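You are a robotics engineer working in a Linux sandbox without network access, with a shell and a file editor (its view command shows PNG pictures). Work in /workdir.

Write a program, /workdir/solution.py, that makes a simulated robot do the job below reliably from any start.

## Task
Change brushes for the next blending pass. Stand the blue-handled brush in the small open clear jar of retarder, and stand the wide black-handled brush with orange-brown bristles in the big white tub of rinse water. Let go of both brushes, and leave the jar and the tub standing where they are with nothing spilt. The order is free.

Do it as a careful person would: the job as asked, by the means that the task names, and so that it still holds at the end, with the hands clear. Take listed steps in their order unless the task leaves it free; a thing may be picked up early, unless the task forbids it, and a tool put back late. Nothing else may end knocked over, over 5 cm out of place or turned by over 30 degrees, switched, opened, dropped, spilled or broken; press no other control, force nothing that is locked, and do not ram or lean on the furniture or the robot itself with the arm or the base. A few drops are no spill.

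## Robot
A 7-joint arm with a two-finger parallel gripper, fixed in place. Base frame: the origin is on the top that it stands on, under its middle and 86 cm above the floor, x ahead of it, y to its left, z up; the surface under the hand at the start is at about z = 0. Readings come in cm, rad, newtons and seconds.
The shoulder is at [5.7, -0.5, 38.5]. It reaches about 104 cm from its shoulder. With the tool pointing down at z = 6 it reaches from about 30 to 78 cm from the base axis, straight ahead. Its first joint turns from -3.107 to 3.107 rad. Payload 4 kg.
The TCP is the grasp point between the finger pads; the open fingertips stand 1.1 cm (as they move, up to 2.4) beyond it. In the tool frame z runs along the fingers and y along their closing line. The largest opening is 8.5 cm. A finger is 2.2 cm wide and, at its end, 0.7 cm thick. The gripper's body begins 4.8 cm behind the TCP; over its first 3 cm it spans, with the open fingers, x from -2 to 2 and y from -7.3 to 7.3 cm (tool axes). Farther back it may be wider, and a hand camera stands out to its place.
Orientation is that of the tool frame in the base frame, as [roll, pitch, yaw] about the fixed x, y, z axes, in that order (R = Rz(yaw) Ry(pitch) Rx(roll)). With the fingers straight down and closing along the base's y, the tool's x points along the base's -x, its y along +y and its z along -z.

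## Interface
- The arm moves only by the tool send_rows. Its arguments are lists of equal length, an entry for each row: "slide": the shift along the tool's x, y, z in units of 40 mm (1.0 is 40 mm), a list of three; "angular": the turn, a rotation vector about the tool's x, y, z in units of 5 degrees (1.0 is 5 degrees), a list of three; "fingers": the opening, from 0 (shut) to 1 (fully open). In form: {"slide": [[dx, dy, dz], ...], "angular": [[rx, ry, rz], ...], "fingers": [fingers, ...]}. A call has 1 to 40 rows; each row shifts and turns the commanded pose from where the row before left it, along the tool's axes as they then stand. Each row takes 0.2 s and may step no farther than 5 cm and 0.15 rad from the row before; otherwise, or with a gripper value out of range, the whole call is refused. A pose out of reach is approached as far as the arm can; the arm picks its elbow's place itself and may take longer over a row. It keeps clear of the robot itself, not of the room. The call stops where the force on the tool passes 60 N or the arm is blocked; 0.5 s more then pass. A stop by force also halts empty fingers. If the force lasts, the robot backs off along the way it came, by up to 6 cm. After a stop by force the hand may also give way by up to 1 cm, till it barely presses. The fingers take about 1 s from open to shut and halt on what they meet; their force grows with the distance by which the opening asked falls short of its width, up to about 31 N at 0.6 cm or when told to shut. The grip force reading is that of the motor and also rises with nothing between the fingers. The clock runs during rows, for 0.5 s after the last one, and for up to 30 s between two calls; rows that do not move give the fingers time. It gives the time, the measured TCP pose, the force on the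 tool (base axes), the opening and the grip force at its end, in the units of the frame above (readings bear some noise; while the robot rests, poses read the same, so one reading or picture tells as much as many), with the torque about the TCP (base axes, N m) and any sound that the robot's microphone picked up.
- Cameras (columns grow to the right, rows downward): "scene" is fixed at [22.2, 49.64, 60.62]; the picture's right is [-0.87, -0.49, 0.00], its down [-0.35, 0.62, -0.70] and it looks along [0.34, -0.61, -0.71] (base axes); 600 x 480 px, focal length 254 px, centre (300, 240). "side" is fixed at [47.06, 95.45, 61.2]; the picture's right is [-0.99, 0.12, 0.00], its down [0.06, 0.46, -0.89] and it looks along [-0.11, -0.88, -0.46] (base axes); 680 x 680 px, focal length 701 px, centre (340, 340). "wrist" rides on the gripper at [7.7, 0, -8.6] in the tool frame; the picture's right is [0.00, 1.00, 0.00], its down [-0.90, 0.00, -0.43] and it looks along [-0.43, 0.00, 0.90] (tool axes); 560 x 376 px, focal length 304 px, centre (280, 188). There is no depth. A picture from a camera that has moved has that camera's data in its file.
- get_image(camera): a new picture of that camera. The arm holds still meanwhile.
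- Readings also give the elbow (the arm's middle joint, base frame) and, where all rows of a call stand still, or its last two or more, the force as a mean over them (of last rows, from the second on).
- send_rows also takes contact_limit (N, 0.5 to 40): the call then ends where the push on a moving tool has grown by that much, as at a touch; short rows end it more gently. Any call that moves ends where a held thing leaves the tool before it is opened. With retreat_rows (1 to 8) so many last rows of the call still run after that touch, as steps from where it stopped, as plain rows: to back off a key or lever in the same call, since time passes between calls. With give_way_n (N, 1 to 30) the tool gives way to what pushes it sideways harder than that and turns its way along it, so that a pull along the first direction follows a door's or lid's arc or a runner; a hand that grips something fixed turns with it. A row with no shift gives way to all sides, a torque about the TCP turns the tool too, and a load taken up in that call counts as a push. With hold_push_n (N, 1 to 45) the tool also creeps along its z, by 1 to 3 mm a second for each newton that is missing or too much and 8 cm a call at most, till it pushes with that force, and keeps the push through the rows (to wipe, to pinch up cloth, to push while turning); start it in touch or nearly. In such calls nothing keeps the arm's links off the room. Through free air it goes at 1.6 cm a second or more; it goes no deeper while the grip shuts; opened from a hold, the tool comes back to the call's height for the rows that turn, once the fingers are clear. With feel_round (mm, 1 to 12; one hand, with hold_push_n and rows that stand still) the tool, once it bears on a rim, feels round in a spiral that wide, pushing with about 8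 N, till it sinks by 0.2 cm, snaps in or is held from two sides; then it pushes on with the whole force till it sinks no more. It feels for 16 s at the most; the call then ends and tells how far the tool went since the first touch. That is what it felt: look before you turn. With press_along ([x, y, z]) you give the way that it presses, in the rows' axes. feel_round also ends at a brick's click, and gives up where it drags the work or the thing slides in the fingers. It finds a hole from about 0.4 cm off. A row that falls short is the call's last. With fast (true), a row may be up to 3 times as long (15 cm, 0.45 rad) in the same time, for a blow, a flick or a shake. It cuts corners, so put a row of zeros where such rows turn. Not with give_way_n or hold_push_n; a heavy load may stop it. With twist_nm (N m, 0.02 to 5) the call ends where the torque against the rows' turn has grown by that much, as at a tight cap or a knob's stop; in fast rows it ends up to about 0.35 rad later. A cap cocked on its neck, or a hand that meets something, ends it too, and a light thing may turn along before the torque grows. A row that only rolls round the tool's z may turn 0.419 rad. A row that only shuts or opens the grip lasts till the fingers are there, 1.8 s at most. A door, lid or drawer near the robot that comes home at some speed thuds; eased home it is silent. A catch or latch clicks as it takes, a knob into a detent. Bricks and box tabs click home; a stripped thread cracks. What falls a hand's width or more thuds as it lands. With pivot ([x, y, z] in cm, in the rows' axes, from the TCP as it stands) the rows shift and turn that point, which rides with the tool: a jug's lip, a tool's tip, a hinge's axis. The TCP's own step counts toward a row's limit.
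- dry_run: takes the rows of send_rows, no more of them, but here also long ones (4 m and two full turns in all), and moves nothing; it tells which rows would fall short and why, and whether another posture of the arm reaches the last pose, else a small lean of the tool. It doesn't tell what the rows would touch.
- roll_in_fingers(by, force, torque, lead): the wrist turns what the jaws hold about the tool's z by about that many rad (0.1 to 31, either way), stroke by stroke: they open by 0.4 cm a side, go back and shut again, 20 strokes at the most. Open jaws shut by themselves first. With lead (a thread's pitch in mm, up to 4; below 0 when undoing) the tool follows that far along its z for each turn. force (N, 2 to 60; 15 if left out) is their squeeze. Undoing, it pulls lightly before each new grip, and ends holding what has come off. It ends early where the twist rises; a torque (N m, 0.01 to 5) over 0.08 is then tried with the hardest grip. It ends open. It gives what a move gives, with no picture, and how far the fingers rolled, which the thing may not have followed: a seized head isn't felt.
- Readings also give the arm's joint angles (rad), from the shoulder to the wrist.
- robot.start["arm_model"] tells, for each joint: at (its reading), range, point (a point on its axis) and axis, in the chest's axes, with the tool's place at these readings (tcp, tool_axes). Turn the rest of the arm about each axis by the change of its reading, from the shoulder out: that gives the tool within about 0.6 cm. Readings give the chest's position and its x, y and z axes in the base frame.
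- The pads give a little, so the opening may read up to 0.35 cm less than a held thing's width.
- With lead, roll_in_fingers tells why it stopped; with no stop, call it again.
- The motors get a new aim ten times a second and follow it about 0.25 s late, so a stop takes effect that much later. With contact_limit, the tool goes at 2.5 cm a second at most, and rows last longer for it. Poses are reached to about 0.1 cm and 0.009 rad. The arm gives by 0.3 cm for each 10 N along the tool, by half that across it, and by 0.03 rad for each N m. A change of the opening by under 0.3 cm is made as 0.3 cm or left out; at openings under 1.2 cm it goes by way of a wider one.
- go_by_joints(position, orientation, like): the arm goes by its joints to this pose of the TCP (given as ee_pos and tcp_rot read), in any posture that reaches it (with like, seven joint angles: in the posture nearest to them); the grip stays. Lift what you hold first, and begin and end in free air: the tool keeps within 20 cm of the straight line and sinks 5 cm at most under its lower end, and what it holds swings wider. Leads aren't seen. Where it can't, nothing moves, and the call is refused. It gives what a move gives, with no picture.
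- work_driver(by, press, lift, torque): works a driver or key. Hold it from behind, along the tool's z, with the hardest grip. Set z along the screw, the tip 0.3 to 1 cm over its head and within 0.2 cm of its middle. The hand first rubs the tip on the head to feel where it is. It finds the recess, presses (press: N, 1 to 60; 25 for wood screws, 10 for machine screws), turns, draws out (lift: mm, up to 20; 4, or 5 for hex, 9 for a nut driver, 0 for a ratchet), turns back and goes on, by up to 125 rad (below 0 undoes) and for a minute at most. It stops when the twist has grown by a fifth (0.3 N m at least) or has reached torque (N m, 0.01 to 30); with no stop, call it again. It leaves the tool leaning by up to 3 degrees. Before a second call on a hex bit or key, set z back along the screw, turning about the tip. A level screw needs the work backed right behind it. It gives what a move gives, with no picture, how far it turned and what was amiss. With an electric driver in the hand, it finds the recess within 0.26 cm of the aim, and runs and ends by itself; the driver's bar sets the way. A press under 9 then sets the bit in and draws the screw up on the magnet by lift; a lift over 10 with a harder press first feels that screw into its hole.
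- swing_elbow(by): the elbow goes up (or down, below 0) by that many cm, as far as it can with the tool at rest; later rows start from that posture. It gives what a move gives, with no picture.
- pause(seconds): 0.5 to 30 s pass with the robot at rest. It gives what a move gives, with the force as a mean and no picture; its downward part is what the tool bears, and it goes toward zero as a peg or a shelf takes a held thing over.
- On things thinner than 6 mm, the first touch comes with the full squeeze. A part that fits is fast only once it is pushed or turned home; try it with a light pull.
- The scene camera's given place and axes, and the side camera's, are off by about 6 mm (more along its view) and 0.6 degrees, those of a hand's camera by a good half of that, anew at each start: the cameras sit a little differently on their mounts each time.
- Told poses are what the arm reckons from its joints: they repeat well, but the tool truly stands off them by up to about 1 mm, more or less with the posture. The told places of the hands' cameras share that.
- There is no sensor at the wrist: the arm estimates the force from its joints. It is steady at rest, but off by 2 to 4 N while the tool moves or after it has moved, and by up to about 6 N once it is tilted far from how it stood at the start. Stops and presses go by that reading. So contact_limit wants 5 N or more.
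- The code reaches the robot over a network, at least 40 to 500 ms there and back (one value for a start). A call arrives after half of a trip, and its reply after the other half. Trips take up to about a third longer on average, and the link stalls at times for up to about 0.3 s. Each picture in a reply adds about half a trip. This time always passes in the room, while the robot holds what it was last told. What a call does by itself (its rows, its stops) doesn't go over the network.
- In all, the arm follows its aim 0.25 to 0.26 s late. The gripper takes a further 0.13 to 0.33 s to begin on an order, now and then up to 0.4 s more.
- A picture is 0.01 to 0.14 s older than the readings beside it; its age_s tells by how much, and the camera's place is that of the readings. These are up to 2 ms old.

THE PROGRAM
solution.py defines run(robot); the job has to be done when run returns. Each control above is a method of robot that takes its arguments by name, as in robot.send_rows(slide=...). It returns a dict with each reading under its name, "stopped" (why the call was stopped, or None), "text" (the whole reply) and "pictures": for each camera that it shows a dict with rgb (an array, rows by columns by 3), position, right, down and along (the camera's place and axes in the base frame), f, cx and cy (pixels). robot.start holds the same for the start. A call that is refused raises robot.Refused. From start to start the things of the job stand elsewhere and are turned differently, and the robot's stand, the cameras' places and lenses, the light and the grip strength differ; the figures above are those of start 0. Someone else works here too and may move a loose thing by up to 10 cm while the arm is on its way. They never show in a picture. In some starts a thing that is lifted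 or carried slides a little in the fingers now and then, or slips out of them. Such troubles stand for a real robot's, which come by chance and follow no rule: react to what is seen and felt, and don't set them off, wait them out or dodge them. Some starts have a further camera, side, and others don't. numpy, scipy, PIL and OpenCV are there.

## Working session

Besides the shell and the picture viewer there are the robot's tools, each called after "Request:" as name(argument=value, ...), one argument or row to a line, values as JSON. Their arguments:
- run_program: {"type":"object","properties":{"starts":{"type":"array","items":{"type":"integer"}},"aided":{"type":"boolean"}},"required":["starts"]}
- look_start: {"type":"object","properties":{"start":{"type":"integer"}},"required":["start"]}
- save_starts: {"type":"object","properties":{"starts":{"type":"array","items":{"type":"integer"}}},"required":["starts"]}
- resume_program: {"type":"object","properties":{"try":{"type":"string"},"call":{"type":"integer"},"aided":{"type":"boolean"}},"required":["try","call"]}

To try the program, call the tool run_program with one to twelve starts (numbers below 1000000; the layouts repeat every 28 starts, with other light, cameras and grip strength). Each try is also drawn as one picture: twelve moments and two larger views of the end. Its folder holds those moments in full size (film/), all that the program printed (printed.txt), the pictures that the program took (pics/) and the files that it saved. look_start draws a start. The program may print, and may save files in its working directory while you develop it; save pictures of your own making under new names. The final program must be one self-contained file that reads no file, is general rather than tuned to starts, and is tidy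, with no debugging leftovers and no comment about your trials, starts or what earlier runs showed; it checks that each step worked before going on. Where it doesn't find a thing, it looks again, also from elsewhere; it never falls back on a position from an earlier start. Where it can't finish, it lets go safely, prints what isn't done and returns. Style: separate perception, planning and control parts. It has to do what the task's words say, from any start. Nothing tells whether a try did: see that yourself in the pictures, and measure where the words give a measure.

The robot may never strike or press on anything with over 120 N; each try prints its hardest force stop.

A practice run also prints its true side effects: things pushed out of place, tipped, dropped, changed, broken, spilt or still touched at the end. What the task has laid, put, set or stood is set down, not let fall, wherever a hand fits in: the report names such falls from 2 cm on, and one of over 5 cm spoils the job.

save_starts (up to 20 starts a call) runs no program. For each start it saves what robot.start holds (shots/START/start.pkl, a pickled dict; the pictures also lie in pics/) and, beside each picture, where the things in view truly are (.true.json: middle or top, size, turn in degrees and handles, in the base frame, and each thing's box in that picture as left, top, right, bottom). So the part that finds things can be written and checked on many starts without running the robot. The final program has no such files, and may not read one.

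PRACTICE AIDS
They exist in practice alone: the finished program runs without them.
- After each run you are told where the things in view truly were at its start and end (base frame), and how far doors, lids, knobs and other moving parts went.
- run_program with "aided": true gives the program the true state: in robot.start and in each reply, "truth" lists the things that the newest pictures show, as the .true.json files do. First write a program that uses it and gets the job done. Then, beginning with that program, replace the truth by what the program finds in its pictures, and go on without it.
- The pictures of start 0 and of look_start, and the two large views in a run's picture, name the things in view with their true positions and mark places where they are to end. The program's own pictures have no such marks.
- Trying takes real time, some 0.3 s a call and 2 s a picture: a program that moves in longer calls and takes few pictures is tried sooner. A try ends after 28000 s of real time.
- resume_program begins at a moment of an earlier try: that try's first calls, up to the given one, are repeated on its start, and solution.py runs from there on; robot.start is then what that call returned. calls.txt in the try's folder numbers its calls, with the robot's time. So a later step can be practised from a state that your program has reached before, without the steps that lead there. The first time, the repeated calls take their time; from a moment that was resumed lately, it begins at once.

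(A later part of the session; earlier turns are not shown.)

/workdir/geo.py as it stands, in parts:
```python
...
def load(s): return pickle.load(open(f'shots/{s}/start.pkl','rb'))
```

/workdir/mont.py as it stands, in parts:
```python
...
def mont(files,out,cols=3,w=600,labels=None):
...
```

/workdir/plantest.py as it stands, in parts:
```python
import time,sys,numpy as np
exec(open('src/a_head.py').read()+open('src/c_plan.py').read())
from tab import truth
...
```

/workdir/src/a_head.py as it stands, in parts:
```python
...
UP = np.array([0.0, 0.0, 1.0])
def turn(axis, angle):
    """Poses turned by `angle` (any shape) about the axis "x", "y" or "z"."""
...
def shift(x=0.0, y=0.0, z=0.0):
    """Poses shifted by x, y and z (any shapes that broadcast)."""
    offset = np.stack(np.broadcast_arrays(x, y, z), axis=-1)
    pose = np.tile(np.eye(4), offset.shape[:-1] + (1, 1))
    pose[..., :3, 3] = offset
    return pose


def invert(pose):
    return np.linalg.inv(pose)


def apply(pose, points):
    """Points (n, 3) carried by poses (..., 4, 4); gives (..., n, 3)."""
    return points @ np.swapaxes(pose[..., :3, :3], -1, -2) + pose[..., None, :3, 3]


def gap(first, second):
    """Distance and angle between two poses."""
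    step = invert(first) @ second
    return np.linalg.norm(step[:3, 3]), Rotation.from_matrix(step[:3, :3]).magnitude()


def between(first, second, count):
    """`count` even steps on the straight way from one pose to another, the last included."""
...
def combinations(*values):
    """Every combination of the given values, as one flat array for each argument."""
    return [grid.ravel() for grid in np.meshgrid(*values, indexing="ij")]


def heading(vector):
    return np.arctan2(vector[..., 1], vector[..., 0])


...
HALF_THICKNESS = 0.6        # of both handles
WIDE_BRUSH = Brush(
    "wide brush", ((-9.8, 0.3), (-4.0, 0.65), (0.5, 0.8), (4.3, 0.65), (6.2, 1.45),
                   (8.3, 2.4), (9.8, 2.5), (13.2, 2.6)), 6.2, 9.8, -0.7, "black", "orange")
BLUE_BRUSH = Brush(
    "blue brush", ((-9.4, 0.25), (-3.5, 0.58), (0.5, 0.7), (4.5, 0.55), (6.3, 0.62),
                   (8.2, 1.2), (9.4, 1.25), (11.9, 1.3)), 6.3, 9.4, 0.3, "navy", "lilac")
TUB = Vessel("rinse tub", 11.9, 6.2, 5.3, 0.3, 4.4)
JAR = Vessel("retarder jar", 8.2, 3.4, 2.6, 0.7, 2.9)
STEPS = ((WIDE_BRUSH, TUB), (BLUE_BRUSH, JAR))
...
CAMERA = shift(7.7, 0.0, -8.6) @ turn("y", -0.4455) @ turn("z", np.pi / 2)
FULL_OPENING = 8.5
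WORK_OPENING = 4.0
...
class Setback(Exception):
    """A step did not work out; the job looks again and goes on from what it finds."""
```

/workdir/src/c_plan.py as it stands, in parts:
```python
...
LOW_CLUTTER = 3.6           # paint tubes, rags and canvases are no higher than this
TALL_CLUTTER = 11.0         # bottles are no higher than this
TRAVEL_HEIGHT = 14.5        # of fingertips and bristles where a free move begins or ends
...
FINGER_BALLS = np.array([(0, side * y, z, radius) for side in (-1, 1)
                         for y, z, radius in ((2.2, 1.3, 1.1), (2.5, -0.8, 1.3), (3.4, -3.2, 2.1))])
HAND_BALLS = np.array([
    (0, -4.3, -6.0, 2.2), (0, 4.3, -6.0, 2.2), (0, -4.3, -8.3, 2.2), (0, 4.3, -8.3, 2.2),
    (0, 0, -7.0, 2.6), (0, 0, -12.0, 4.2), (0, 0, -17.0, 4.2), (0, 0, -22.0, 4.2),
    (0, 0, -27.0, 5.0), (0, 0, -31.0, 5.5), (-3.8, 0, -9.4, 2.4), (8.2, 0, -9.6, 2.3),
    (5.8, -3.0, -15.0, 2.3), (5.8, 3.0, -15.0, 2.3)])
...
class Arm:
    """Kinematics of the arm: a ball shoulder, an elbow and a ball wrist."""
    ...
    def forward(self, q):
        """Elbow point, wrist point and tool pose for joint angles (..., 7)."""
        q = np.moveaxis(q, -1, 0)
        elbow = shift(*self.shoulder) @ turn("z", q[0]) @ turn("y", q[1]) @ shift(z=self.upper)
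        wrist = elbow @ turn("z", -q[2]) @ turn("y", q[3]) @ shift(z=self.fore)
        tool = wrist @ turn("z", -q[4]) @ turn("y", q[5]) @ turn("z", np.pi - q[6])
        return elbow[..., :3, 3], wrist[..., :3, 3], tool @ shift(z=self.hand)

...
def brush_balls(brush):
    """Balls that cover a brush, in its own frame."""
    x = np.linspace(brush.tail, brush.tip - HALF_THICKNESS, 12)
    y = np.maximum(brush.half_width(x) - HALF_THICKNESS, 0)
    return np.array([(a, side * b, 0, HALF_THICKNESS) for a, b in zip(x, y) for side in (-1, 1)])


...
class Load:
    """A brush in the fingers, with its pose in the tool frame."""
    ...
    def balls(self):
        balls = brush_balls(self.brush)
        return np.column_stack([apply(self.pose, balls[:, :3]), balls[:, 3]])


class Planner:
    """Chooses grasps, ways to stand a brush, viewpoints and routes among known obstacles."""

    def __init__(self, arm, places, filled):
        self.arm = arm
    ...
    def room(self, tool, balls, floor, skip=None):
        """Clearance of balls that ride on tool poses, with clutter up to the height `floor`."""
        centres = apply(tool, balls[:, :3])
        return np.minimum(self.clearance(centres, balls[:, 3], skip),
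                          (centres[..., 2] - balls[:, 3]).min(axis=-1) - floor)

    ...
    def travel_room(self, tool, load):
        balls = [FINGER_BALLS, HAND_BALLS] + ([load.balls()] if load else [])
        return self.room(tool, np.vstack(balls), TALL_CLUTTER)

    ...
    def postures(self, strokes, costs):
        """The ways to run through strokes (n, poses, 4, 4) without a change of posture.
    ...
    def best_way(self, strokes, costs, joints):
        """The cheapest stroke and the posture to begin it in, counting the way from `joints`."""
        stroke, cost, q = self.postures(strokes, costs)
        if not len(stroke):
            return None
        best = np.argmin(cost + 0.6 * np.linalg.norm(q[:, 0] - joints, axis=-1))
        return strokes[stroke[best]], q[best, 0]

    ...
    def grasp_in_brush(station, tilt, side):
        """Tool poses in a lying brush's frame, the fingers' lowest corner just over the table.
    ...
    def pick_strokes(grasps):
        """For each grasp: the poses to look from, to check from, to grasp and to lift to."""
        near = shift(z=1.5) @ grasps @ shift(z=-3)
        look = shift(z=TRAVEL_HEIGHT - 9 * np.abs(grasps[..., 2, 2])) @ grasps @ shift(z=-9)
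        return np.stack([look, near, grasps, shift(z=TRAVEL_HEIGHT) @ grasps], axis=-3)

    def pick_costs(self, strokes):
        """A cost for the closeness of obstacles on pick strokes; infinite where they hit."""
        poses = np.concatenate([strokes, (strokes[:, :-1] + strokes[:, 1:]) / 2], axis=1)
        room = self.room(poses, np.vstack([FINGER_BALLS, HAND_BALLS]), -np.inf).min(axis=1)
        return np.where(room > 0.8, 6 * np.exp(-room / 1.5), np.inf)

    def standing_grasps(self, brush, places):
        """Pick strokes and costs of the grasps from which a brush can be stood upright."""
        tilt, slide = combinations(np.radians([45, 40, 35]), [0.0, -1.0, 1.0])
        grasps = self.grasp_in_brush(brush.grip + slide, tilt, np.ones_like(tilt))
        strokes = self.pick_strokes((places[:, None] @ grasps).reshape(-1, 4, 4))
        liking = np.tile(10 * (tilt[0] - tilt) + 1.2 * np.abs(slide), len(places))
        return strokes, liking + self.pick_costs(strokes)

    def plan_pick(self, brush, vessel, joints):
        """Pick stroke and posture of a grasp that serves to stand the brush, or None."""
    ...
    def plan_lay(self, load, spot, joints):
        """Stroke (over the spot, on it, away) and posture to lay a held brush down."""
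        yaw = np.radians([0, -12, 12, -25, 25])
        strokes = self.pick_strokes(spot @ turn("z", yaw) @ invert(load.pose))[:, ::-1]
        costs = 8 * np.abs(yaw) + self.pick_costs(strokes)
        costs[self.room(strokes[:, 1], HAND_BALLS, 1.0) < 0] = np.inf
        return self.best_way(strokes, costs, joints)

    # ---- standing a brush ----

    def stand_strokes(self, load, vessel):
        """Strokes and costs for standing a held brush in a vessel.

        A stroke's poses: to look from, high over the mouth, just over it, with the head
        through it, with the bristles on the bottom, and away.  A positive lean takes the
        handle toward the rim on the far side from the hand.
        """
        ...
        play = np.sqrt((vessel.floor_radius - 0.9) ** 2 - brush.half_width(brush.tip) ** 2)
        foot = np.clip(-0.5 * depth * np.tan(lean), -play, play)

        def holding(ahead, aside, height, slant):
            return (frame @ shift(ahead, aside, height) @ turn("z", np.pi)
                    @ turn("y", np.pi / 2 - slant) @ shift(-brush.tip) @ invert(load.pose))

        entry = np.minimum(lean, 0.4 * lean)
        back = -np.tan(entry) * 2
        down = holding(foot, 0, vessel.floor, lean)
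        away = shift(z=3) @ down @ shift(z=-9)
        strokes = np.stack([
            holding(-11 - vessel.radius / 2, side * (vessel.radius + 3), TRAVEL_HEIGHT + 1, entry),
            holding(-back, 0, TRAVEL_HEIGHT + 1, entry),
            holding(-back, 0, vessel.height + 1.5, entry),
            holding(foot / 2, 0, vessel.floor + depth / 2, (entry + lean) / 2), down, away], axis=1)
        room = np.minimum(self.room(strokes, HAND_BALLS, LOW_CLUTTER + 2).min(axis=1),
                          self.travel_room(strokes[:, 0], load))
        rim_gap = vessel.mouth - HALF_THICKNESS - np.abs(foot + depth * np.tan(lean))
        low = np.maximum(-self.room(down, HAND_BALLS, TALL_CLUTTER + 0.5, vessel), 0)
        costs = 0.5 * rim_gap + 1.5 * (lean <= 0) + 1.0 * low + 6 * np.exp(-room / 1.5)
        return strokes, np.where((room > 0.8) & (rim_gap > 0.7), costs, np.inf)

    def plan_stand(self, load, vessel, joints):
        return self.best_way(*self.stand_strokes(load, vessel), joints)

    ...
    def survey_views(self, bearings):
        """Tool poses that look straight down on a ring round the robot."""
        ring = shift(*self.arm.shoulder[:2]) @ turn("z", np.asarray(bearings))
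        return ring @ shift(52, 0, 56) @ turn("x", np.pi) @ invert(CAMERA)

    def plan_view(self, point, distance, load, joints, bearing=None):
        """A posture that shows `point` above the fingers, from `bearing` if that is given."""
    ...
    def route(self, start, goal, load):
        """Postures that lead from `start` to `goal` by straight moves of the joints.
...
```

```bash
cd /workdir && df -h . | tail -1 && python3 - <<'E'
s=open('src/c_plan.py').read()
a=s.index('    def standing_grasps(');b=s.index('    # ---- standing a brush ----')
s=s[:a]+'''    def plan_pick(self, brush, vessel, table, joints):
        """A pick stroke and its posture: for standing the brush, else for laying it anew."""
        tilt, slide = combinations(np.radians([45, 40, 35]), [0.0, -1.0, 1.0])
        grasps = self.grasp_in_brush(brush.grip + slide, tilt, np.ones_like(tilt))
        liking = 10 * (tilt[0] - tilt) + 1.2 * np.abs(slide)
        way = self.best_pick(brush, grasps, liking, joints,
                             lambda load: self.stand_strokes(load, vessel))
        if way:
            return way
        tilt, side, station = combinations(np.radians(np.arange(-45, 46, 7.5)), [1, -1],
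                                           [2.0, -0.5, -3.0])
        grasps = self.grasp_in_brush(station, tilt, side)
        liking = 1.5 * np.abs(tilt) + 0.6 * np.abs(station - 2.0) + 0.5 * (side < 0)
        liking[self.room(self.places[brush] @ grasps, HAND_BALLS, LOW_CLUTTER) < 0] = np.inf
        spots = self.free_spots(brush, table)
        return self.best_pick(brush, grasps, liking, joints,
                              lambda load: self.lay_strokes(load, *spots))

    def best_pick(self, brush, grasps, liking, joints, onward_strokes):
        """The best of some grasps, counting the strokes that are to follow with the brush."""
        place = self.places[brush]
        strokes = self.pick_strokes(place @ grasps)
        liking = liking + self.pick_costs(strokes)
        outward = place[:2, 3] - self.arm.shoulder[:2]
        if self.room(shift(z=7) @ place, brush_balls(brush), 0) < 1.5 and np.hypot(*outward) < 35:
            strokes[:, 3, :2, 3] += 14 * outward / np.hypot(*outward)
        stroke, cost, q = self.postures(strokes, liking)
        cost += 0.2 * np.linalg.norm(q[:, 0] - joints, axis=-1)
        total = np.full(len(cost), np.inf)
        for number in dict.fromkeys(stroke[np.argsort(cost)]):
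            mine = stroke == number
            if cost[mine].min() > (total - 4).min():
                break
            _, onward, goals = self.postures(*onward_strokes(Load(brush, invert(grasps[number]))))
            way = np.linalg.norm(q[mine, None, -1] - goals[:, 0], axis=-1)
            total[mine] = cost[mine] + (onward + way).min(axis=1, initial=np.inf)
        if not np.isfinite(total).any():
            return None
        return strokes[stroke[total.argmin()]], q[total.argmin(), 0]

    # ---- laying a brush down ----

    def wrist_span(self, tools):
        wrists = tools[..., :3, 3] - self.arm.hand * tools[..., :3, 2]
        return np.linalg.norm(wrists - self.arm.shoulder, axis=-1)

    def free_spots(self, brush, table):
        """Free places on the table where the brush would lie well for standing it, and costs."""
        old = self.places[brush][:2, 3]
        steps = np.arange(-45, 46, 2.5)
        x, y, yaw = combinations(old[0] + steps, old[1] + steps, np.radians(np.arange(0, 360, 15)))
        spots = shift(x, y, HALF_THICKNESS) @ turn("z", yaw)
        span = self.wrist_span(spots @ self.grasp_in_brush(brush.grip, np.radians(45), 1))
        spots = spots[(span > 32) & (span < 66)]
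        costs = 0.06 * np.linalg.norm(spots[:, :2, 3] - old, axis=-1) + table.crowding(brush, spots)
        order = np.argsort(costs)[:min(4000, np.isfinite(costs).sum())]
        clear = order[self.room(spots[order], brush_balls(brush), -np.inf) > 5]
        return spots[clear], costs[clear]

    def lay_strokes(self, load, spots, costs):
        """Strokes (over a spot, on it, and away in two steps) and costs for a held brush."""
        span = self.wrist_span(spots @ invert(load.pose))
        chosen = np.flatnonzero((span > 29) & (span < 69))[:120]
        spots, costs = spots[chosen], costs[chosen]
        again = self.pick_strokes(spots @ self.grasp_in_brush(load.brush.grip, np.radians(45), 1))
        spot, cost, _ = self.postures(again, costs + 2 * self.pick_costs(again))
        costs = np.full(len(spots), np.inf)
        np.minimum.at(costs, spot, cost)
        strokes = self.pick_strokes(spots @ invert(load.pose))[:, ::-1]
        return strokes, costs + self.pick_costs(strokes)

    def plan_lay(self, load, table, joints):
        return self.best_way(*self.lay_strokes(load, *self.free_spots(load.brush, table)), joints)

'''+s[b:]
s=s.replace('''        costs = 0.5 * rim_gap + 1.5 * (lean <= 0) + 1.0 * low + 6 * np.exp(-room / 1.5)
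        return strokes, np.where((room > 0.8) & (rim_gap > 0.7), costs, np.inf)''','''        costs = 0.5 * rim_gap + 1.5 * (lean <= 0) + 1.0 * low + 6 * np.exp(-room / 1.5)
        fingers_out = self.room(down, FINGER_BALLS, vessel.height, vessel) > 0
        sound = (room > 0.8) & (rim_gap > 0.7) & fingers_out & load.head_in_view()
        return strokes, np.where(sound, costs, np.inf)''')
s=s.replace('''        return np.column_stack([apply(self.pose, balls[:, :3]), balls[:, 3]])
''','''        return np.column_stack([apply(self.pose, balls[:, :3]), balls[:, 3]])

    def head_in_view(self):
        """Whether the wrist camera sees the root of the bristles above the fingers."""
        _, down, ahead, _ = invert(CAMERA) @ self.pose @ (self.brush.bristles, 0, 0, 1)
        return -0.6 < down / ahead < 0
''')
open('src/c_plan.py','w').write(s)
E
cat > src/d_control.py <<'E'
# ======================================================================================
# Control
# ======================================================================================

TOUCH_FORCE = 7.0           # N
GUARD_FORCE = 12.0          # N


class Hand:
    """Moves the robot and keeps its latest readings."""

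    def __init__(self, robot):
        self.robot = robot
        self.state = robot.start
        self.asked = self.opening

    @property
    def pose(self):
        pose = shift(*self.state["ee_pos"])
        pose[:3, :3] = Rotation.from_euler("xyz", self.state["tcp_rot"]).as_matrix()
        return pose

    @property
    def joints(self):
        return np.array(self.state["joint angles"])

    @property
    def opening(self):
        return self.state["opening"]

    @property
    def holds(self):
        return self.asked == 0 and 0.3 < self.opening < 2.8

    def call(self, control, **arguments):
        try:
            self.state = control(**arguments)
        except self.robot.Refused as refusal:
            raise Setback(f"a move was refused: {refusal}") from refusal
        return self.state["stopped"]

    def rows(self, poses, **options):
        """Runs rows through the poses; gives why they were stopped, or None."""
        steps = invert(np.concatenate([self.pose[None], poses[:-1]])) @ poses
        rotvecs = Rotation.from_matrix(steps[:, :3, :3]).as_rotvec()
        return self.call(self.robot.send_rows, slide=(steps[:, :3, 3] / 4).tolist(),
                         angular=(np.degrees(rotvecs) / 5).tolist(),
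                         fingers=[min(self.asked / FULL_OPENING, 1.0)] * len(poses), **options)

    def straight(self, target, step):
        distance, angle = gap(self.pose, target)
        count = np.clip(np.ceil(max(distance / step, angle / min(0.05 * step, 0.12))), 1, 40)
        return between(self.pose, target, int(count))

    def move(self, target, step=2.0, guarded=False):
        """Goes straight to a pose and checks that it got there."""
        options = {"contact_limit": GUARD_FORCE} if guarded else {}
        stopped = self.rows(self.straight(target, step), **options)
        distance, angle = gap(self.pose, target)
        if distance > 0.5 or angle > 0.04:
            raise Setback(f"a straight move ended {distance:.1f} cm short ({stopped})")

    def feel(self, target):
        """Creeps toward a pose until the tool touches something; tells whether it did."""
        return self.rows(self.straight(target, 0.25), contact_limit=TOUCH_FORCE) is not None

    def swing(self, target, joints):
        """Goes by the joints to a pose in the given posture."""
        stopped = self.call(self.robot.go_by_joints, position=target[:3, 3].tolist(),
                            orientation=Rotation.from_matrix(target[:3, :3]).as_euler("xyz").tolist(),
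                            like=joints.tolist())
        if stopped or gap(self.pose, target)[0] > 1.5:
            raise Setback(f"a free move did not get through ({stopped})")

    def grip(self, opening):
        self.asked = opening
        self.rows(np.stack([self.pose] * 3))

    def picture(self, camera="wrist"):
        return self.robot.get_image(camera=camera)["pictures"][camera]


class Job:
    """Takes the steps, checks each one, and starts over from what it sees after a setback."""

    def __init__(self, robot):
        self.hand = Hand(robot)
        self.arm = Arm(robot.start)
        self.places = {}
        self.filled = set()
        self.planner = Planner(self.arm, self.places, self.filled)
        self.table = None
        self.load = None

    def run(self):
        for brush, vessel in STEPS:
            for _ in range(8):
                try:
                    if self.advance(brush, vessel):
                        break
                except Setback as setback:
                    print(f"Setback with the {brush.name}: {setback}")
                    self.recover()

    def advance(self, brush, vessel):
        if self.table is None:
            self.survey()
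        if self.load is None:
            self.pick(brush, vessel)
        way = self.planner.plan_stand(self.load, vessel, self.hand.joints)
        if not way:
            self.lay_down()
            return False
        self.stand(vessel, *way)
        return True

    def recover(self):
        if not self.hand.holds:
            if self.load:
                self.rise()
                self.table = None
            self.load = None
            self.hand.grip(WORK_OPENING)
        self.rise()

    def rise(self):
        lack = 3.0 - self.planner.travel_room(self.hand.pose, self.load)
        if lack > 1:
            self.hand.move(shift(z=lack) @ self.hand.pose)

    def travel(self, goal):
        for q in self.planner.route(self.hand.joints, goal, self.load):
            self.hand.swing(self.arm.forward(q)[2], q)
            self.check_hold()

    def check_hold(self):
        if self.load and not self.hand.holds:
            raise Setback("the brush has left the fingers")

    def view(self, tag):
        return View(self.hand.picture(), self.hand.pose, self.hand.opening, tag, self.load)

    def survey(self):
        self.hand.grip(WORK_OPENING)
        bearings = np.radians(np.arange(-105, 81, 23))
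        if heading(self.hand.pose[:3, 3]) > 0:
            bearings = bearings[::-1]
        views = []
        for tool in self.planner.survey_views(bearings):
            way = self.planner.best_way(tool[None, None], np.zeros(1), self.hand.joints)
            self.travel(way[1])
            views.append(self.view("survey"))
        self.table = TableMap(views)
        for brush, vessel in STEPS:
            self.places[brush] = find_brush(views[-1], brush)
            self.places[vessel] = find_vessel(views[-1], vessel)

    def look_at(self, point, distance, tag):
        self.travel(self.planner.plan_view(point, distance, self.load, self.hand.joints))
        return self.view(tag)

    def pick(self, brush, vessel):
        if vessel not in self.seen:
            self.seen.add(vessel)
            self.places[vessel] = find_vessel(self.look_at(self.places[vessel][:3, 3] + 7 * UP, 30, "vessel"), vessel)
        way = self.planner.plan_pick(brush, vessel, self.table, self.hand.joints)
        if not way:
            raise Setback("no grasp is in reach")
        stroke, joints = way
        self.travel(joints)
        for index in (1, 2):
            place = find_brush(self.view(f"pick{index}"), brush)
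            moved = gap(place, self.places[brush])
            stroke = place @ invert(self.places[brush]) @ stroke
            self.places[brush] = place
            if moved[0] > 2.5 or moved[1] > 0.15:
                raise Setback("the brush has been moved")
            if index == 1:
                self.hand.move(stroke[1])
        self.hand.move(shift(z=0.6) @ stroke[2], 1.0, guarded=True)
        touched = self.hand.feel(shift(z=-0.7) @ stroke[2])
        print("touch", touched, self.hand.pose[2, 3] - stroke[2, 2, 3], self.hand.state["contact_force"])
        self.hand.move(shift(z=0.3) @ self.hand.pose)
        print("backed", self.hand.pose[2, 3] - stroke[2, 2, 3], self.hand.state["contact_force"])
        self.hand.grip(0)
        print("shut", self.hand.opening, self.hand.state["gripper_force"], self.hand.state["contact_force"])
        if not self.hand.holds:
            raise Setback("the fingers shut on nothing")
        self.load = Load(brush, invert(self.hand.pose) @ place)
        self.hand.move(shift(z=3) @ self.hand.pose, 1.0)
        self.hand.move(stroke[3])
        self.check_hold()
        self.measure_load("lifted")

    def measure_load(self, tag):
        view = self.view(tag)
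        pose = find_held(view, self.load)
        print(tag, "in hand change", np.round(gap(pose, self.load.pose), 2), np.round(Rotation.from_matrix((invert(self.load.pose) @ pose)[:3, :3]).as_rotvec(degrees=True), 1), np.round((invert(self.load.pose) @ pose)[:3, 3], 2), self.hand.opening)
        self.load = Load(self.load.brush, pose)
        return view

    def lay_down(self):
        way = self.planner.plan_lay(self.load, self.table, self.hand.joints)
        if not way:
            raise Setback("no free spot is in reach")
        stroke, joints = way
        self.travel(joints)
        self.measure_load("lay")
        self.hand.move(shift(z=1.5) @ stroke[1])
        touched = self.hand.feel(shift(z=-0.3) @ stroke[1])
        print("lay touch", touched, self.hand.pose[2, 3] - stroke[1, 2, 3], self.hand.state["contact_force"])
        self.hand.move(shift(z=0.15) @ self.hand.pose)
        self.places[self.load.brush] = self.hand.pose @ self.load.pose
        self.hand.grip(WORK_OPENING)
        self.load = None
        self.hand.move(stroke[2])
        self.hand.move(stroke[3])

    def stand(self, vessel, stroke, joints):
        self.travel(joints)
        for index in (1, 2):
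            old = self.load.pose
            place = find_vessel(self.measure_load(f"stand{index}"), vessel)
            moved = gap(place, self.places[vessel])[0]
            stroke = place @ invert(self.places[vessel]) @ stroke @ old @ invert(self.load.pose)
            self.places[vessel] = place
            if moved > 2.5:
                raise Setback("the vessel has been moved")
            if index == 1:
                self.hand.move(stroke[1])
                self.hand.move(stroke[2])
                self.check_hold()
        self.hand.move(stroke[2])
        self.hand.move(stroke[3], 1.0, guarded=True)
        self.hand.move(shift(z=1) @ stroke[4], 1.0, guarded=True)
        touched = self.hand.feel(shift(z=-0.2) @ stroke[4])
        print("stand touch", touched, self.hand.pose[2, 3] - stroke[4, 2, 3], self.hand.state["contact_force"])
        self.measure_load("down")
        self.hand.grip(WORK_OPENING)
        self.load = None
        self.view("released")
        self.hand.move(stroke[5], 1.0)
        self.filled.add(vessel)
        self.view("away")
        self.hand.move(shift(z=8) @ stroke[5])
        self.look_at(self.places[vessel][:3, 3] + 10 * UP, 38, "check")

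    seen = set()


def run(robot):
    Job(robot).run()
E
cat > src/b_stub.py <<'E'
NAMES={WIDE_BRUSH:'wide flat brush',BLUE_BRUSH:'blue flat brush',TUB:'rinse water tub',JAR:'drying retarder jar'}
TRUTH={}
class View:
    def __init__(s,pic,tool,opening,tag,load):
        s.tool=tool;LOG[-1].update(tag=tag,tool=tool,opening=opening,load=load and (load.brush.name,load.pose))
class TableMap:
    def __init__(s,v): pass
    def crowding(s,b,sp):
        P=apply(sp,brush_balls(b)[::4,:3]);c=np.zeros(len(sp))
        for n,t in TRUTH.items():
            if 'brush' in n and NAMES[b] in n or 'bristles' in n: continue
            c[np.linalg.norm(P[...,:2]-t['centre'][:2],axis=-1).min(1)<(13 if 'canvas' in n or 'wrapper' in n or 'brush' in n else 9)]=np.inf
        return c+0.05*np.linalg.norm(sp[:,:2,3]-np.array(TRUTH['cobalt blue paint tube']['centre'][:2]),axis=-1)
def true_pose(T,name):
    t=T[name];c=np.array(t['centre']);b=T.get(name+' bristles')
    if t['tilt']<2 or b is None or not b.get('fresh',1): return shift(*c)@turn('z',np.radians(t['yaw']))
    x=np.array(b['pivot'])-c;x/=np.linalg.norm(x);y=np.array(b['axis']);y=y-x*(x@y);y/=np.linalg.norm(y)
    P=shift(*c);P[:3,:3]=np.stack([x,y,np.cross(x,y)],1);return P
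def find_brush(v,b):
    t=TRUTH[NAMES[b]];return shift(*t['centre'][:2],.6)@turn('z',np.radians(t['yaw']))
def find_vessel(v,b): return shift(*TRUTH[NAMES[b]]['centre'][:2])
def find_held(v,load):
    T={t['name']:t for t in LOG[-1]['truth']};n=NAMES[load.brush]
    if n not in T or n+' bristles' not in T: print('no truth',n in T);return load.pose
    P=invert(v.tool)@true_pose(T,n)
    return P if P[:3,1]@load.pose[:3,1]>0 else P@turn('x',np.pi)
E
cat > src/z_log.py <<'E'

import pickle as _pk
LOG=[]
TRUTH=globals().get('TRUTH',{})
_run=run
class _Spy:
    def __init__(s,r): s._r=r;s.start=r.start;s.Refused=r.Refused;s._t=0;s._up(r.start)
    def _up(s,r):
        for t in r.get('truth') or []:
            o=TRUTH.get(t['name'])
            if o and 'size' in t and np.linalg.norm(np.array(o['centre'])-t['centre'])>0.5 and ('brush' not in t['name'] or (t['centre'][2]<1.5 and o['centre'][2]<1.5)): print('   TRUTH moved',s._t,t['name'],o['centre'],t['centre'],o.get('yaw'),t.get('yaw'))
            TRUTH[t['name']]=t
    def __getattr__(s,n):
        f=getattr(s._r,n)
        def g(**k):
            r=f(**k);s._t=r.get('time_s',s._t);s._up(r)
            if n=='get_image':
                p=r['pictures'][k['camera']];LOG.append(dict(camera=k['camera'],t=s._t,pic={a:b for a,b in p.items() if a!='rgb'},truth=r.get('truth'),all=dict(TRUTH)))
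            else:
                extra=[l for l in r['text'].split('\n') if 'sound' in l or 'heard' in l]
                CALLS.append((s._t,n,r['ee_pos'],r['joint angles'],np.round(k.get('like',[]),2).tolist(),r['opening'],r['contact_force'],r['stopped'],extra))
                if r['stopped'] or extra: print('   ',s._t,n,r['stopped'],extra)
            return r
        return g
CALLS=[]
def run(robot):
    try: _run(_Spy(robot))
    finally:
        _pk.dump(LOG,open('log.pkl','wb'));open('moves.txt','w').write('\n'.join(map(str,CALLS)))
E
cat src/a_head.py src/b_stub.py src/c_plan.py src/d_control.py src/z_log.py > solution.py
```

```text
/dev/vda        252G  1.6G   80G   2% /
```

Request:
run_program(
  starts=[0],
  aided=true,
)

```text
start 0: the program ran to its end; ended at 233 s after 131 calls; force stops 0; side effects: none; picture: runs/004_start0/film.png
truly, at the start (base frame, cm): blue flat brush middle [26.6, 23.8, 0.6], turned 85.0 degrees; drying retarder jar middle [57.6, 38.1, 4.1], turned -54.0 degrees; wide flat brush middle [43.5, 13.4, 0.6], turned 47.0 degrees; rinse water tub middle [73.7, -16.5, 5.9], turned -73.0 degrees; mist bottle button middle [72.3, -0.4, 9.7], slid to -0.0 (shut 0.0, open 0.6); mist bottle pump head middle [72.3, -0.4, 4.7], turned 115.0 degrees; cobalt blue paint tube middle [46.0, 2.3, 1.1], turned -117.0 degrees; cobalt blue tube cap middle [42.7, -3.3, 2.0], turned -117.0 degrees; mist bottle middle [72.3, -0.4, 3.7], turned 115.0 degrees; striped study canvas middle [41.7, -18.4, 0.9], turned -129.0 degrees; black canvas label middle [70.8, 10.5, 0.1], its own corners [[78.0, 15.9, 0.8], [61.7, 11.3, 0.0], [63.4, 5.1, 0.0], [79.8, 9.8, 0.9]], 100% lying open; primary yellow paint tube middle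 [33.8, -8.3, 1.1], turned -123.0 degrees; wide flat brush bristles middle [51.1, 21.8, 0.6], turned to 0.6 degrees (shut 0.0, open 55.0); clear plastic wrapper middle [69.4, 20.3, 1.1], its own corners [[76.5, 28.5, 0.0], [59.1, 23.7, 0.3], [62.4, 12.0, 0.0], [79.5, 16.6, 0.0]], 87% lying open; primary yellow tube cap middle [29.9, -13.4, 2.0], turned -123.0 degrees; primary red paint tube middle [26.8, -5.5, 1.1], turned -135.0 degrees
truly, at the end (base frame, cm): blue flat brush middle [60.9, 37.5, 10.9], turned 171.0 degrees; drying retarder jar middle [57.6, 38.1, 4.1], turned -54.0 degrees; wide flat brush middle [76.3, -20.0, 11.7], turned 125.0 degrees; rinse water tub middle [73.7, -16.5, 5.9], turned -73.0 degrees; blue flat brush bristles middle [55.7, 38.3, 1.8], turned to 0.7 degrees (shut 0.0, open 55.0); clear plastic wrapper middle [69.4, 20.3, 1.1], its own corners [[76.5, 28.5, 0.0], [59.1, 23.7, 0.3], [62.4, 12.0, 0.0], [79.5, 16.6, 0.0]], 87% lying open; mist bottle button middle [72.3, -0.4, 9.7], slid to -0.0 (shut 0.0, open 0.6)
truly, parts that move: mist bottle button slides from 0 (shut) to 6 (open) mm: -0 at the start, -0 to -0 on the way, -0 at the end; wide flat brush bristles turns from 0 (shut) to 55 (open) degrees: 0.6 at the start, -22.6 to 0.6 on the way, -0.1 at the end; glasses left arm turns from 0 (shut) to 77 (open) degrees: -0 at the start, -0 to -0 on the way, -0 at the end; glasses right arm turns from 0 (shut) to 87 (open) degrees: 0 at the start, 0 to 0 on the way, 0 at the end; blue flat brush bristles turns from 0 (shut) to 55 (open) degrees: 0.4 at the start, -0.2 to 0.7 on the way, 0.7 at the end
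4.5 wide flat brush [43.5, 13.4, 0.6] [39.9, 17.7, 0.6] 47.0 25.0
   TRUTH moved 44.5 wide flat brush [39.9, 17.7, 0.6] [38.9, 19.2, 0.6] 25.0 17.0
Setback with the wide brush: the brush has been moved
    58.9 send_rows stopped in row 5: the force on the tool changed by as much as was asked; the commanded pose now lies on the row's line, as far along as the tool got []
touch True -0.33462664139208353 [-0.3, 1.6, 0.1]
backed -0.0746266413920833 [-0.9, 1.8, -1.5]
shut 1.8 30.9 [-0.8, 2.0, -1.4]
lifted in hand change [0.03 0.  ] [ 0. -0. -0.] [-0.01 -0.02 -0.02] 1.8
lay in hand change [0.02 0.  ] [-0.1 -0.2 -0. ] [-0.   -0.01 -0.02] 1.8
lay touch False -0.04999999999999938 [-0.6, 0.7, 3.7]
    96.4 send_rows stopped in row 6: the force on the tool changed by as much as was asked; the commanded pose now lies on the row's line, as far along as the tool got []
touch True -0.2795183950935889 [-0.5, -0.9, 1.6]
backed -0.02951839509358889 [1.2, -0.5, 0.6]
shut 1.6 31.4 [1.1, -0.6, 0.7]
lifted in hand change [0.08 0.01] [0.1 0.2 0.4] [-0.02  0.08  0.  ] 1.6
stand1 in hand change [0.11 0.01] [-0.3 -0.7 -0.2] [-0.03 -0.1  -0.05] 1.6
stand2 in hand change [0.02 0.01] [ 0.1  0.2 -0.5] [ 0.02 -0.   -0.01] 1.6
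stand touch False -0.1604934069488504 [0.1, -0.7, 2.8]
down in hand change [0.08 0.01] [ 0.1 -0.5  0.3] [ 0.01 -0.05  0.06] 1.6
    161.4 send_rows stopped in row 6: the force on the tool changed by as much as was asked; the commanded pose now lies on the row's line, as far along as the tool got []
touch True -0.3220686770031227 [-1.1, 1.7, 0.3]
backed -0.0720686770031227 [-1.1, 0.6, -0.5]
shut 1.51 30.5 [-1.5, 0.6, -0.9]
lifted in hand change [0.06 0.  ] [-0.1 -0.1  0. ] [-0.05 -0.02  0.01] 1.51
lay in hand change [0.03 0.03] [ 0.   1.6 -0.2] [-0.01 -0.03 -0.02] 1.51
lay touch False -4.440892098500626e-16 [-1.7, 0.1, 5.6]
    195.8 send_rows stopped in row 6: the force on the tool changed by as much as was asked; the commanded pose now lies on the row's line, as far along as the tool got []
touch True -0.28951839509358956 [3.3, -0.1, -0.2]
backed 0.030481604906410276 [1.1, 0.2, -2.2]
shut 1.48 30.7 [0.6, 0.3, -2.3]
lifted in hand change [0.08 0.02] [ 0.   1.  -0.1] [ 0.06 -0.04 -0.04] 1.48
stand1 in hand change [0.13 0.01] [-0.2  0.5 -0.1] [-0.04 -0.03  0.12] 1.48
stand2 in hand change [0.09 0.01] [-0.  -0.2  0.3] [ 0.01  0.01 -0.09] 1.48
stand touch False -0.10308124747056091 [2.1, -1.2, 1.4]
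down in hand change [0.02 0.01] [ 0.2 -0.3 -0.6] [0.01 0.02 0.  ] 1.48
```

View /workdir/runs/004_start0/film.png

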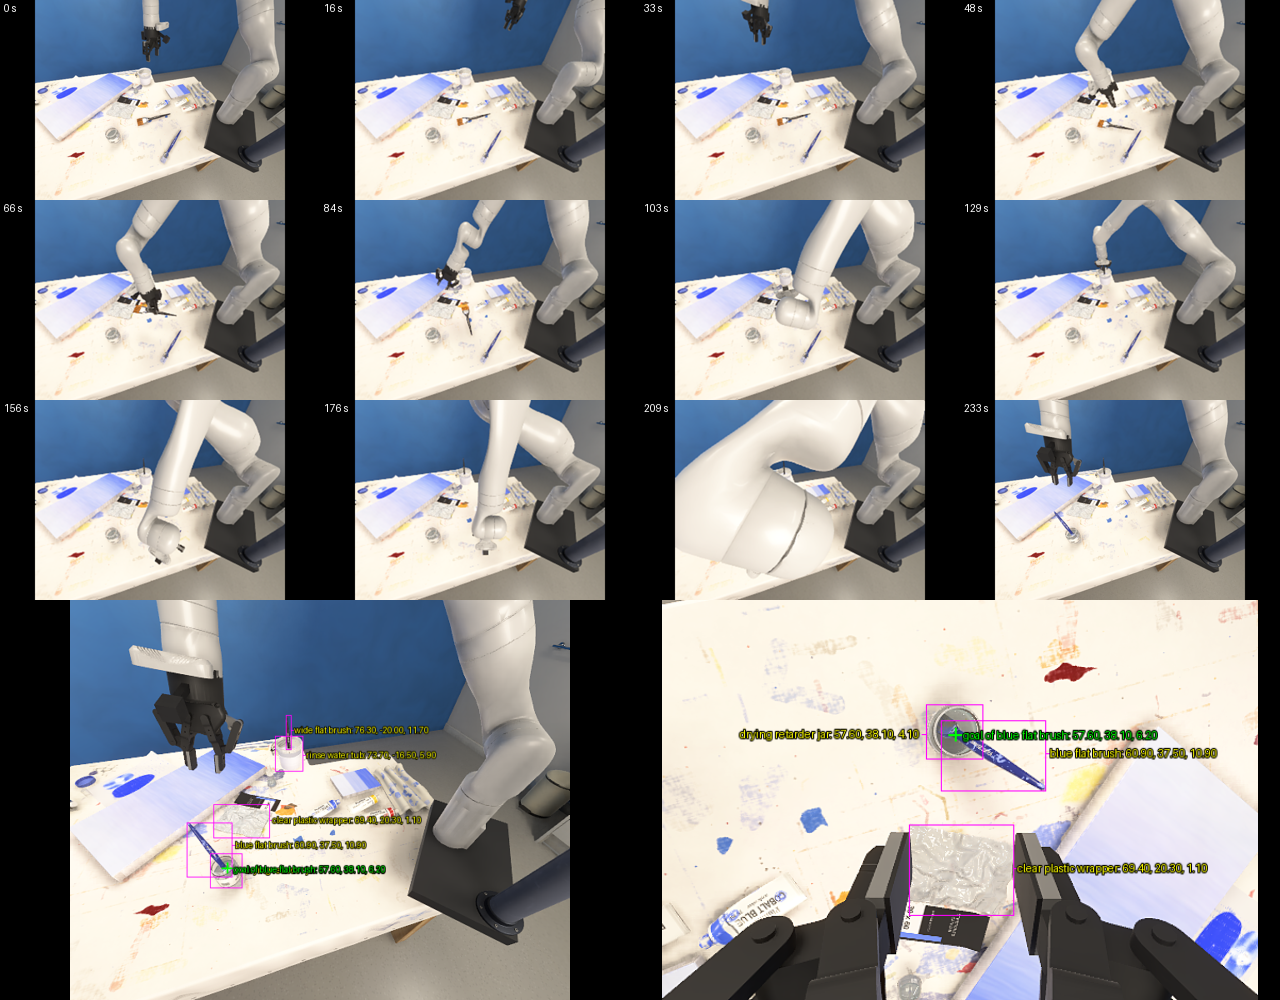

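```bash
cd /workdir; cat > logs.py <<'E'
import pickle,glob,cv2,numpy as np,json
def load_run(d,rgb=True):
    L=pickle.load(open(d+'/log.pkl','rb'))
    fs=sorted(f for f in glob.glob(d+'/pics/*.png') if '/000_' not in f)
    assert len(fs)==len(L),(d,len(fs),len(L))
    for l,f in zip(L,fs):
        l['file']=f
        if rgb: l['pic']['rgb']=cv2.imread(f)[...,::-1].copy()
    return L
if __name__=='__main__':
    import sys
    from mont import mont
    L=load_run(sys.argv[1],False)
    tags=sys.argv[2].split(',')
    sel=[(i,l) for i,l in enumerate(L) if any(str(l.get('tag','')).startswith(t) or t==str(i) for t in tags)]
    mont([l['file'] for i,l in sel],'v/a.png',int(sys.argv[3]),int(sys.argv[4]),['%d %s %s'%(i,l.get('tag'),l['t']) for i,l in sel])
E
head -3 runs/004_start0/printed.txt; python3 logs.py runs/004_start0 pick,lift,stand,down,away,check 5 380; sed -n 8,24p runs/004_start0/moves.txt | cut -c1-190
```

```text
   TRUTH moved 44.5 wide flat brush [43.5, 13.4, 0.6] [39.9, 17.7, 0.6] 47.0 25.0
   TRUTH moved 44.5 wide flat brush [39.9, 17.7, 0.6] [38.9, 19.2, 0.6] 25.0 17.0
Setback with the wide brush: the brush has been moved
(21.3, 'go_by_joints', [57.84, 5.89, 44.89], [-0.267, 0.604, -0.281, 1.0, -0.274, 1.648, 1.763], [-0.26, 0.59, -0.27, 1.01, -0.29, 1.65, 1.77], 4.08, [1.1, -1.7, -0.3], None, [])
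(23.8, 'go_by_joints', [51.35, 25.61, 44.91], [0.131, 0.604, -0.286, 1.002, -0.272, 1.648, 1.761], [0.14, 0.59, -0.27, 1.01, -0.29, 1.65, 1.77], 4.08, [0.9, -0.4, -1.7], None, [])
(26.4, 'go_by_joints', [37.77, 41.34, 44.89], [0.531, 0.604, -0.288, 1.004, -0.274, 1.646, 1.758], [0.54, 0.59, -0.27, 1.01, -0.29, 1.65, 1.77], 4.08, [0.0, 0.0, -0.6], None, [])
(28.9, 'go_by_joints', [19.07, 50.48, 44.89], [0.934, 0.604, -0.29, 1.0, -0.269, 1.648, 1.763], [0.94, 0.59, -0.27, 1.01, -0.29, 1.65, 1.77], 4.08, [-0.4, 2.4, -1.4], None, [])
(33.0, 'go_by_joints', [71.57, 4.38, 42.3], [-0.016, 0.747, -0.003, 0.73, -0.166, 1.48, 1.66], [-0.01, 0.74, -0.0, 0.74, -0.17, 1.47, 1.66], 4.08, [0.1, -0.9, 1.2], None, [])
(35.6, 'go_by_joints', [70.64, -18.61, 27.25], [-0.344, 0.901, 0.003, 0.892, -0.148, 1.239, 1.716], [-0.34, 0.9, -0.0, 0.89, -0.14, 1.24, 1.7], 4.08, [0.6, 0.3, -0.4], None, [])
(42.0, 'go_by_joints', [46.12, 16.15, 17.19], [0.44, 0.744, -0.01, 1.618, 0.115, 1.026, 0.304], [0.45, 0.74, 0.0, 1.62, 0.11, 1.03, 0.3], 4.08, [-1.1, 0.3, -1.0], None, [])
(44.5, 'send_rows', [45.12, 15.12, 7.17], [0.443, 0.915, 0.005, 1.695, 0.138, 0.782, 0.272], [], 4.08, [-1.6, 0.7, -0.6], None, [])
(46.4, 'send_rows', [45.11, 15.14, 7.21], [0.443, 0.913, 0.005, 1.696, 0.138, 0.78, 0.272], [], 4.08, [-1.5, 1.1, -0.6], None, [])
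(48.2, 'send_rows', [45.07, 15.09, 16.46], [0.431, 0.733, -0.012, 1.677, 0.131, 0.977, 0.293], [], 4.08, [-0.9, 0.9, -0.4], None, [])
(50.7, 'go_by_joints', [42.63, 20.29, 17.24], [0.48, 0.726, 0.019, 1.655, -0.068, 1.018, -0.126], [0.47, 0.73, 0.0, 1.65, -0.05, 1.02, -0.14], 4.08, [-0.9, 1.4, -0.4], None, [])
(53.9, 'send_rows', [41.15, 19.93, 7.26], [0.48, 0.899, 0.007, 1.735, -0.077, 0.766, -0.115], [], 4.08, [-1.2, 0.9, -1.5], None, [])
(56.7, 'send_rows', [40.33, 19.57, 3.26], [0.478, 0.977, 0.002, 1.756, -0.08, 0.668, -0.11], [], 4.08, [-0.8, 1.3, -0.5], None, [])
(58.9, 'send_rows', [40.33, 19.75, 2.42], [0.487, 0.997, 0.005, 1.747, -0.08, 0.656, -0.115], [], 4.08, [-0.3, 1.6, 0.1], "stopped in row 5: the force on the tool changed by as much as was a
(59.9, 'send_rows', [40.36, 19.62, 2.68], [0.485, 0.991, 0.005, 1.749, -0.079, 0.661, -0.115], [], 4.08, [-0.9, 1.8, -1.5], None, [])
(62.9, 'send_rows', [40.37, 19.63, 2.7], [0.485, 0.991, 0.005, 1.749, -0.079, 0.661, -0.115], [], 1.8, [-0.8, 2.0, -1.4], None, [])
(64.3, 'send_rows', [40.29, 19.61, 5.69], [0.487, 0.925, 0.007, 1.763, -0.075, 0.716, -0.12], [], 1.8, [-0.7, 0.5, -1.6], None, [])
```

View /workdir/v/a.png

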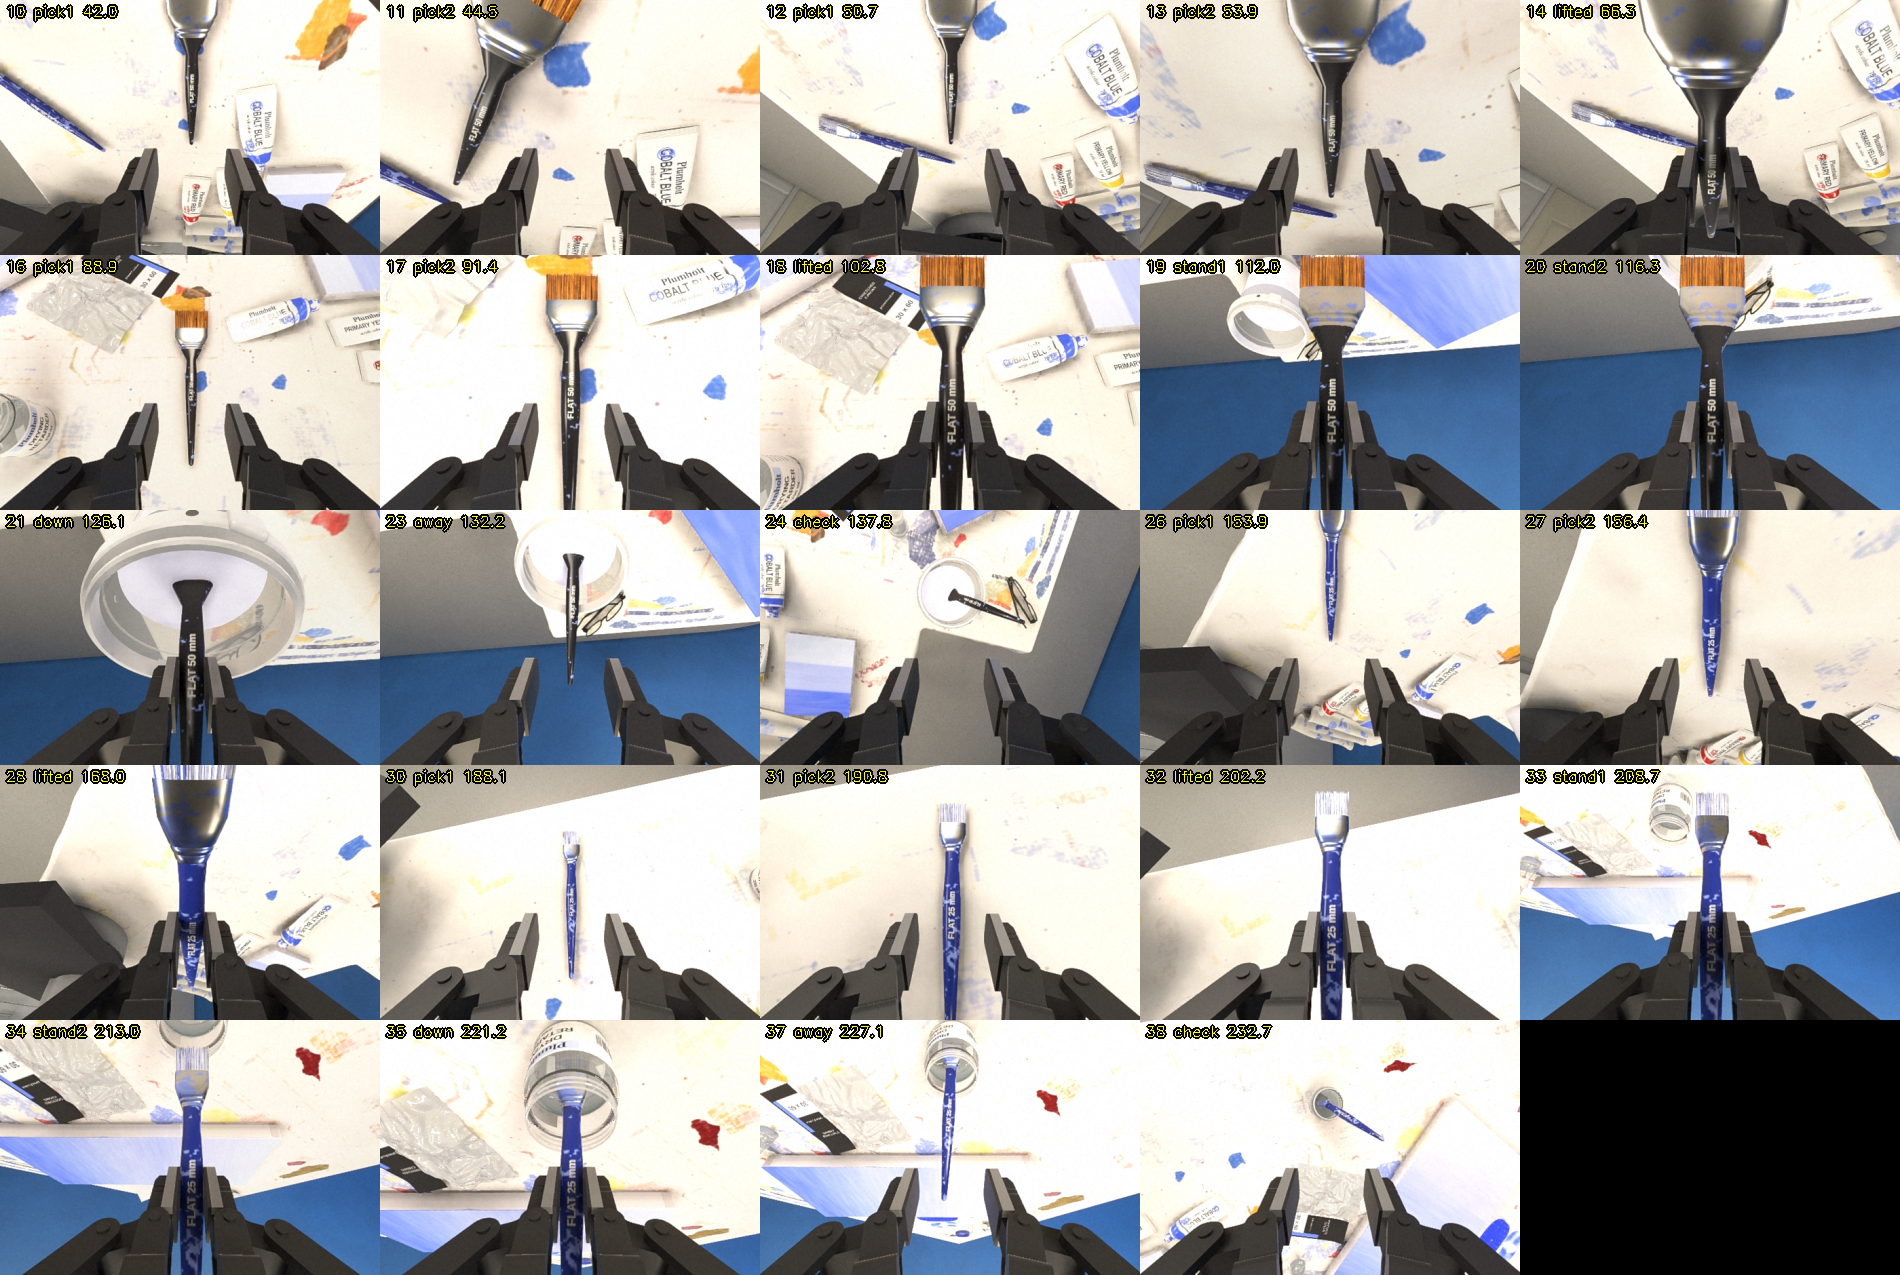

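```bash
cd /workdir && python3 - <<'E'
s=open('src/c_plan.py').read()
s=s.replace('''        look = shift(z=TRAVEL_HEIGHT - 9 * np.abs(grasps[..., 2, 2])) @ grasps @ shift(z=-9)
''','''        back = np.where(grasps[..., 2, 0] > 0.4, 9.0, 17.0)
        rise = np.maximum(TRAVEL_HEIGHT + back * grasps[..., 2, 2], 0)
        look = shift(z=rise) @ grasps @ shift(z=-back)
''')
s=s.replace('''            holding(-back, 0, TRAVEL_HEIGHT + 1, entry),
            holding(-back, 0, vessel.height + 1.5, entry),
''','''            holding(-vessel.radius - 1, 0, max(TALL_CLUTTER + 0.5, vessel.height + 1.5), entry),
            holding(0, 0, vessel.height + 1.5, entry),
''').replace('''        back = -np.tan(entry) * 2
''','')
s=s.replace("side * (vessel.radius + 3)","side * (vessel.radius + 5)")
open('src/c_plan.py','w').write(s)
s=open('src/d_control.py').read()
s=s.replace('''                self.hand.move(stroke[1])
                self.hand.move(stroke[2])
                self.check_hold()
        self.hand.move(stroke[2])
''','''                self.hand.move(stroke[1])
                self.check_hold()
        self.hand.move(stroke[2])
        self.measure_load("stand3")
''')
s=s.replace("np.arange(-105, 81, 23)","np.arange(-69, 70, 23) - (40 if 'y' == self.far else 0)").replace("        bearings = np.radians(np.arange(-69","        self.far = 'y' if TRUTH['wide flat brush']['centre'][1] < -20 else 'n'\n        bearings = np.radians(np.arange(-69").replace("np.arange(-69, 70, 23) - (40 if 'y' == self.far else 0)","np.arange(-115 if self.far == 'y' else -69, 70, 23)")
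s=s.replace('''        self.view("released")\n''','')
open('src/d_control.py','w').write(s)
s=open('src/z_log.py').read()
s=s.replace('''def run(robot):
    try: _run(_Spy(robot))
    finally:
''','''_LINES=[]
import builtins as _b
def print(*a): _LINES.append(' '.join(map(str,a)))
def run(robot):
    try: _run(_Spy(robot))
    finally:
        open('notes.txt','w').write('\\n'.join(_LINES))
''').replace("print('   ',s._t,n,r['stopped'],extra)","print('   ',s._t,n,str(r['stopped'])[:70],extra)")
open('src/z_log.py','w').write(s)
E
cat src/a_head.py src/b_stub.py src/c_plan.py src/d_control.py src/z_log.py > solution.py
```

```text
(no output)
```

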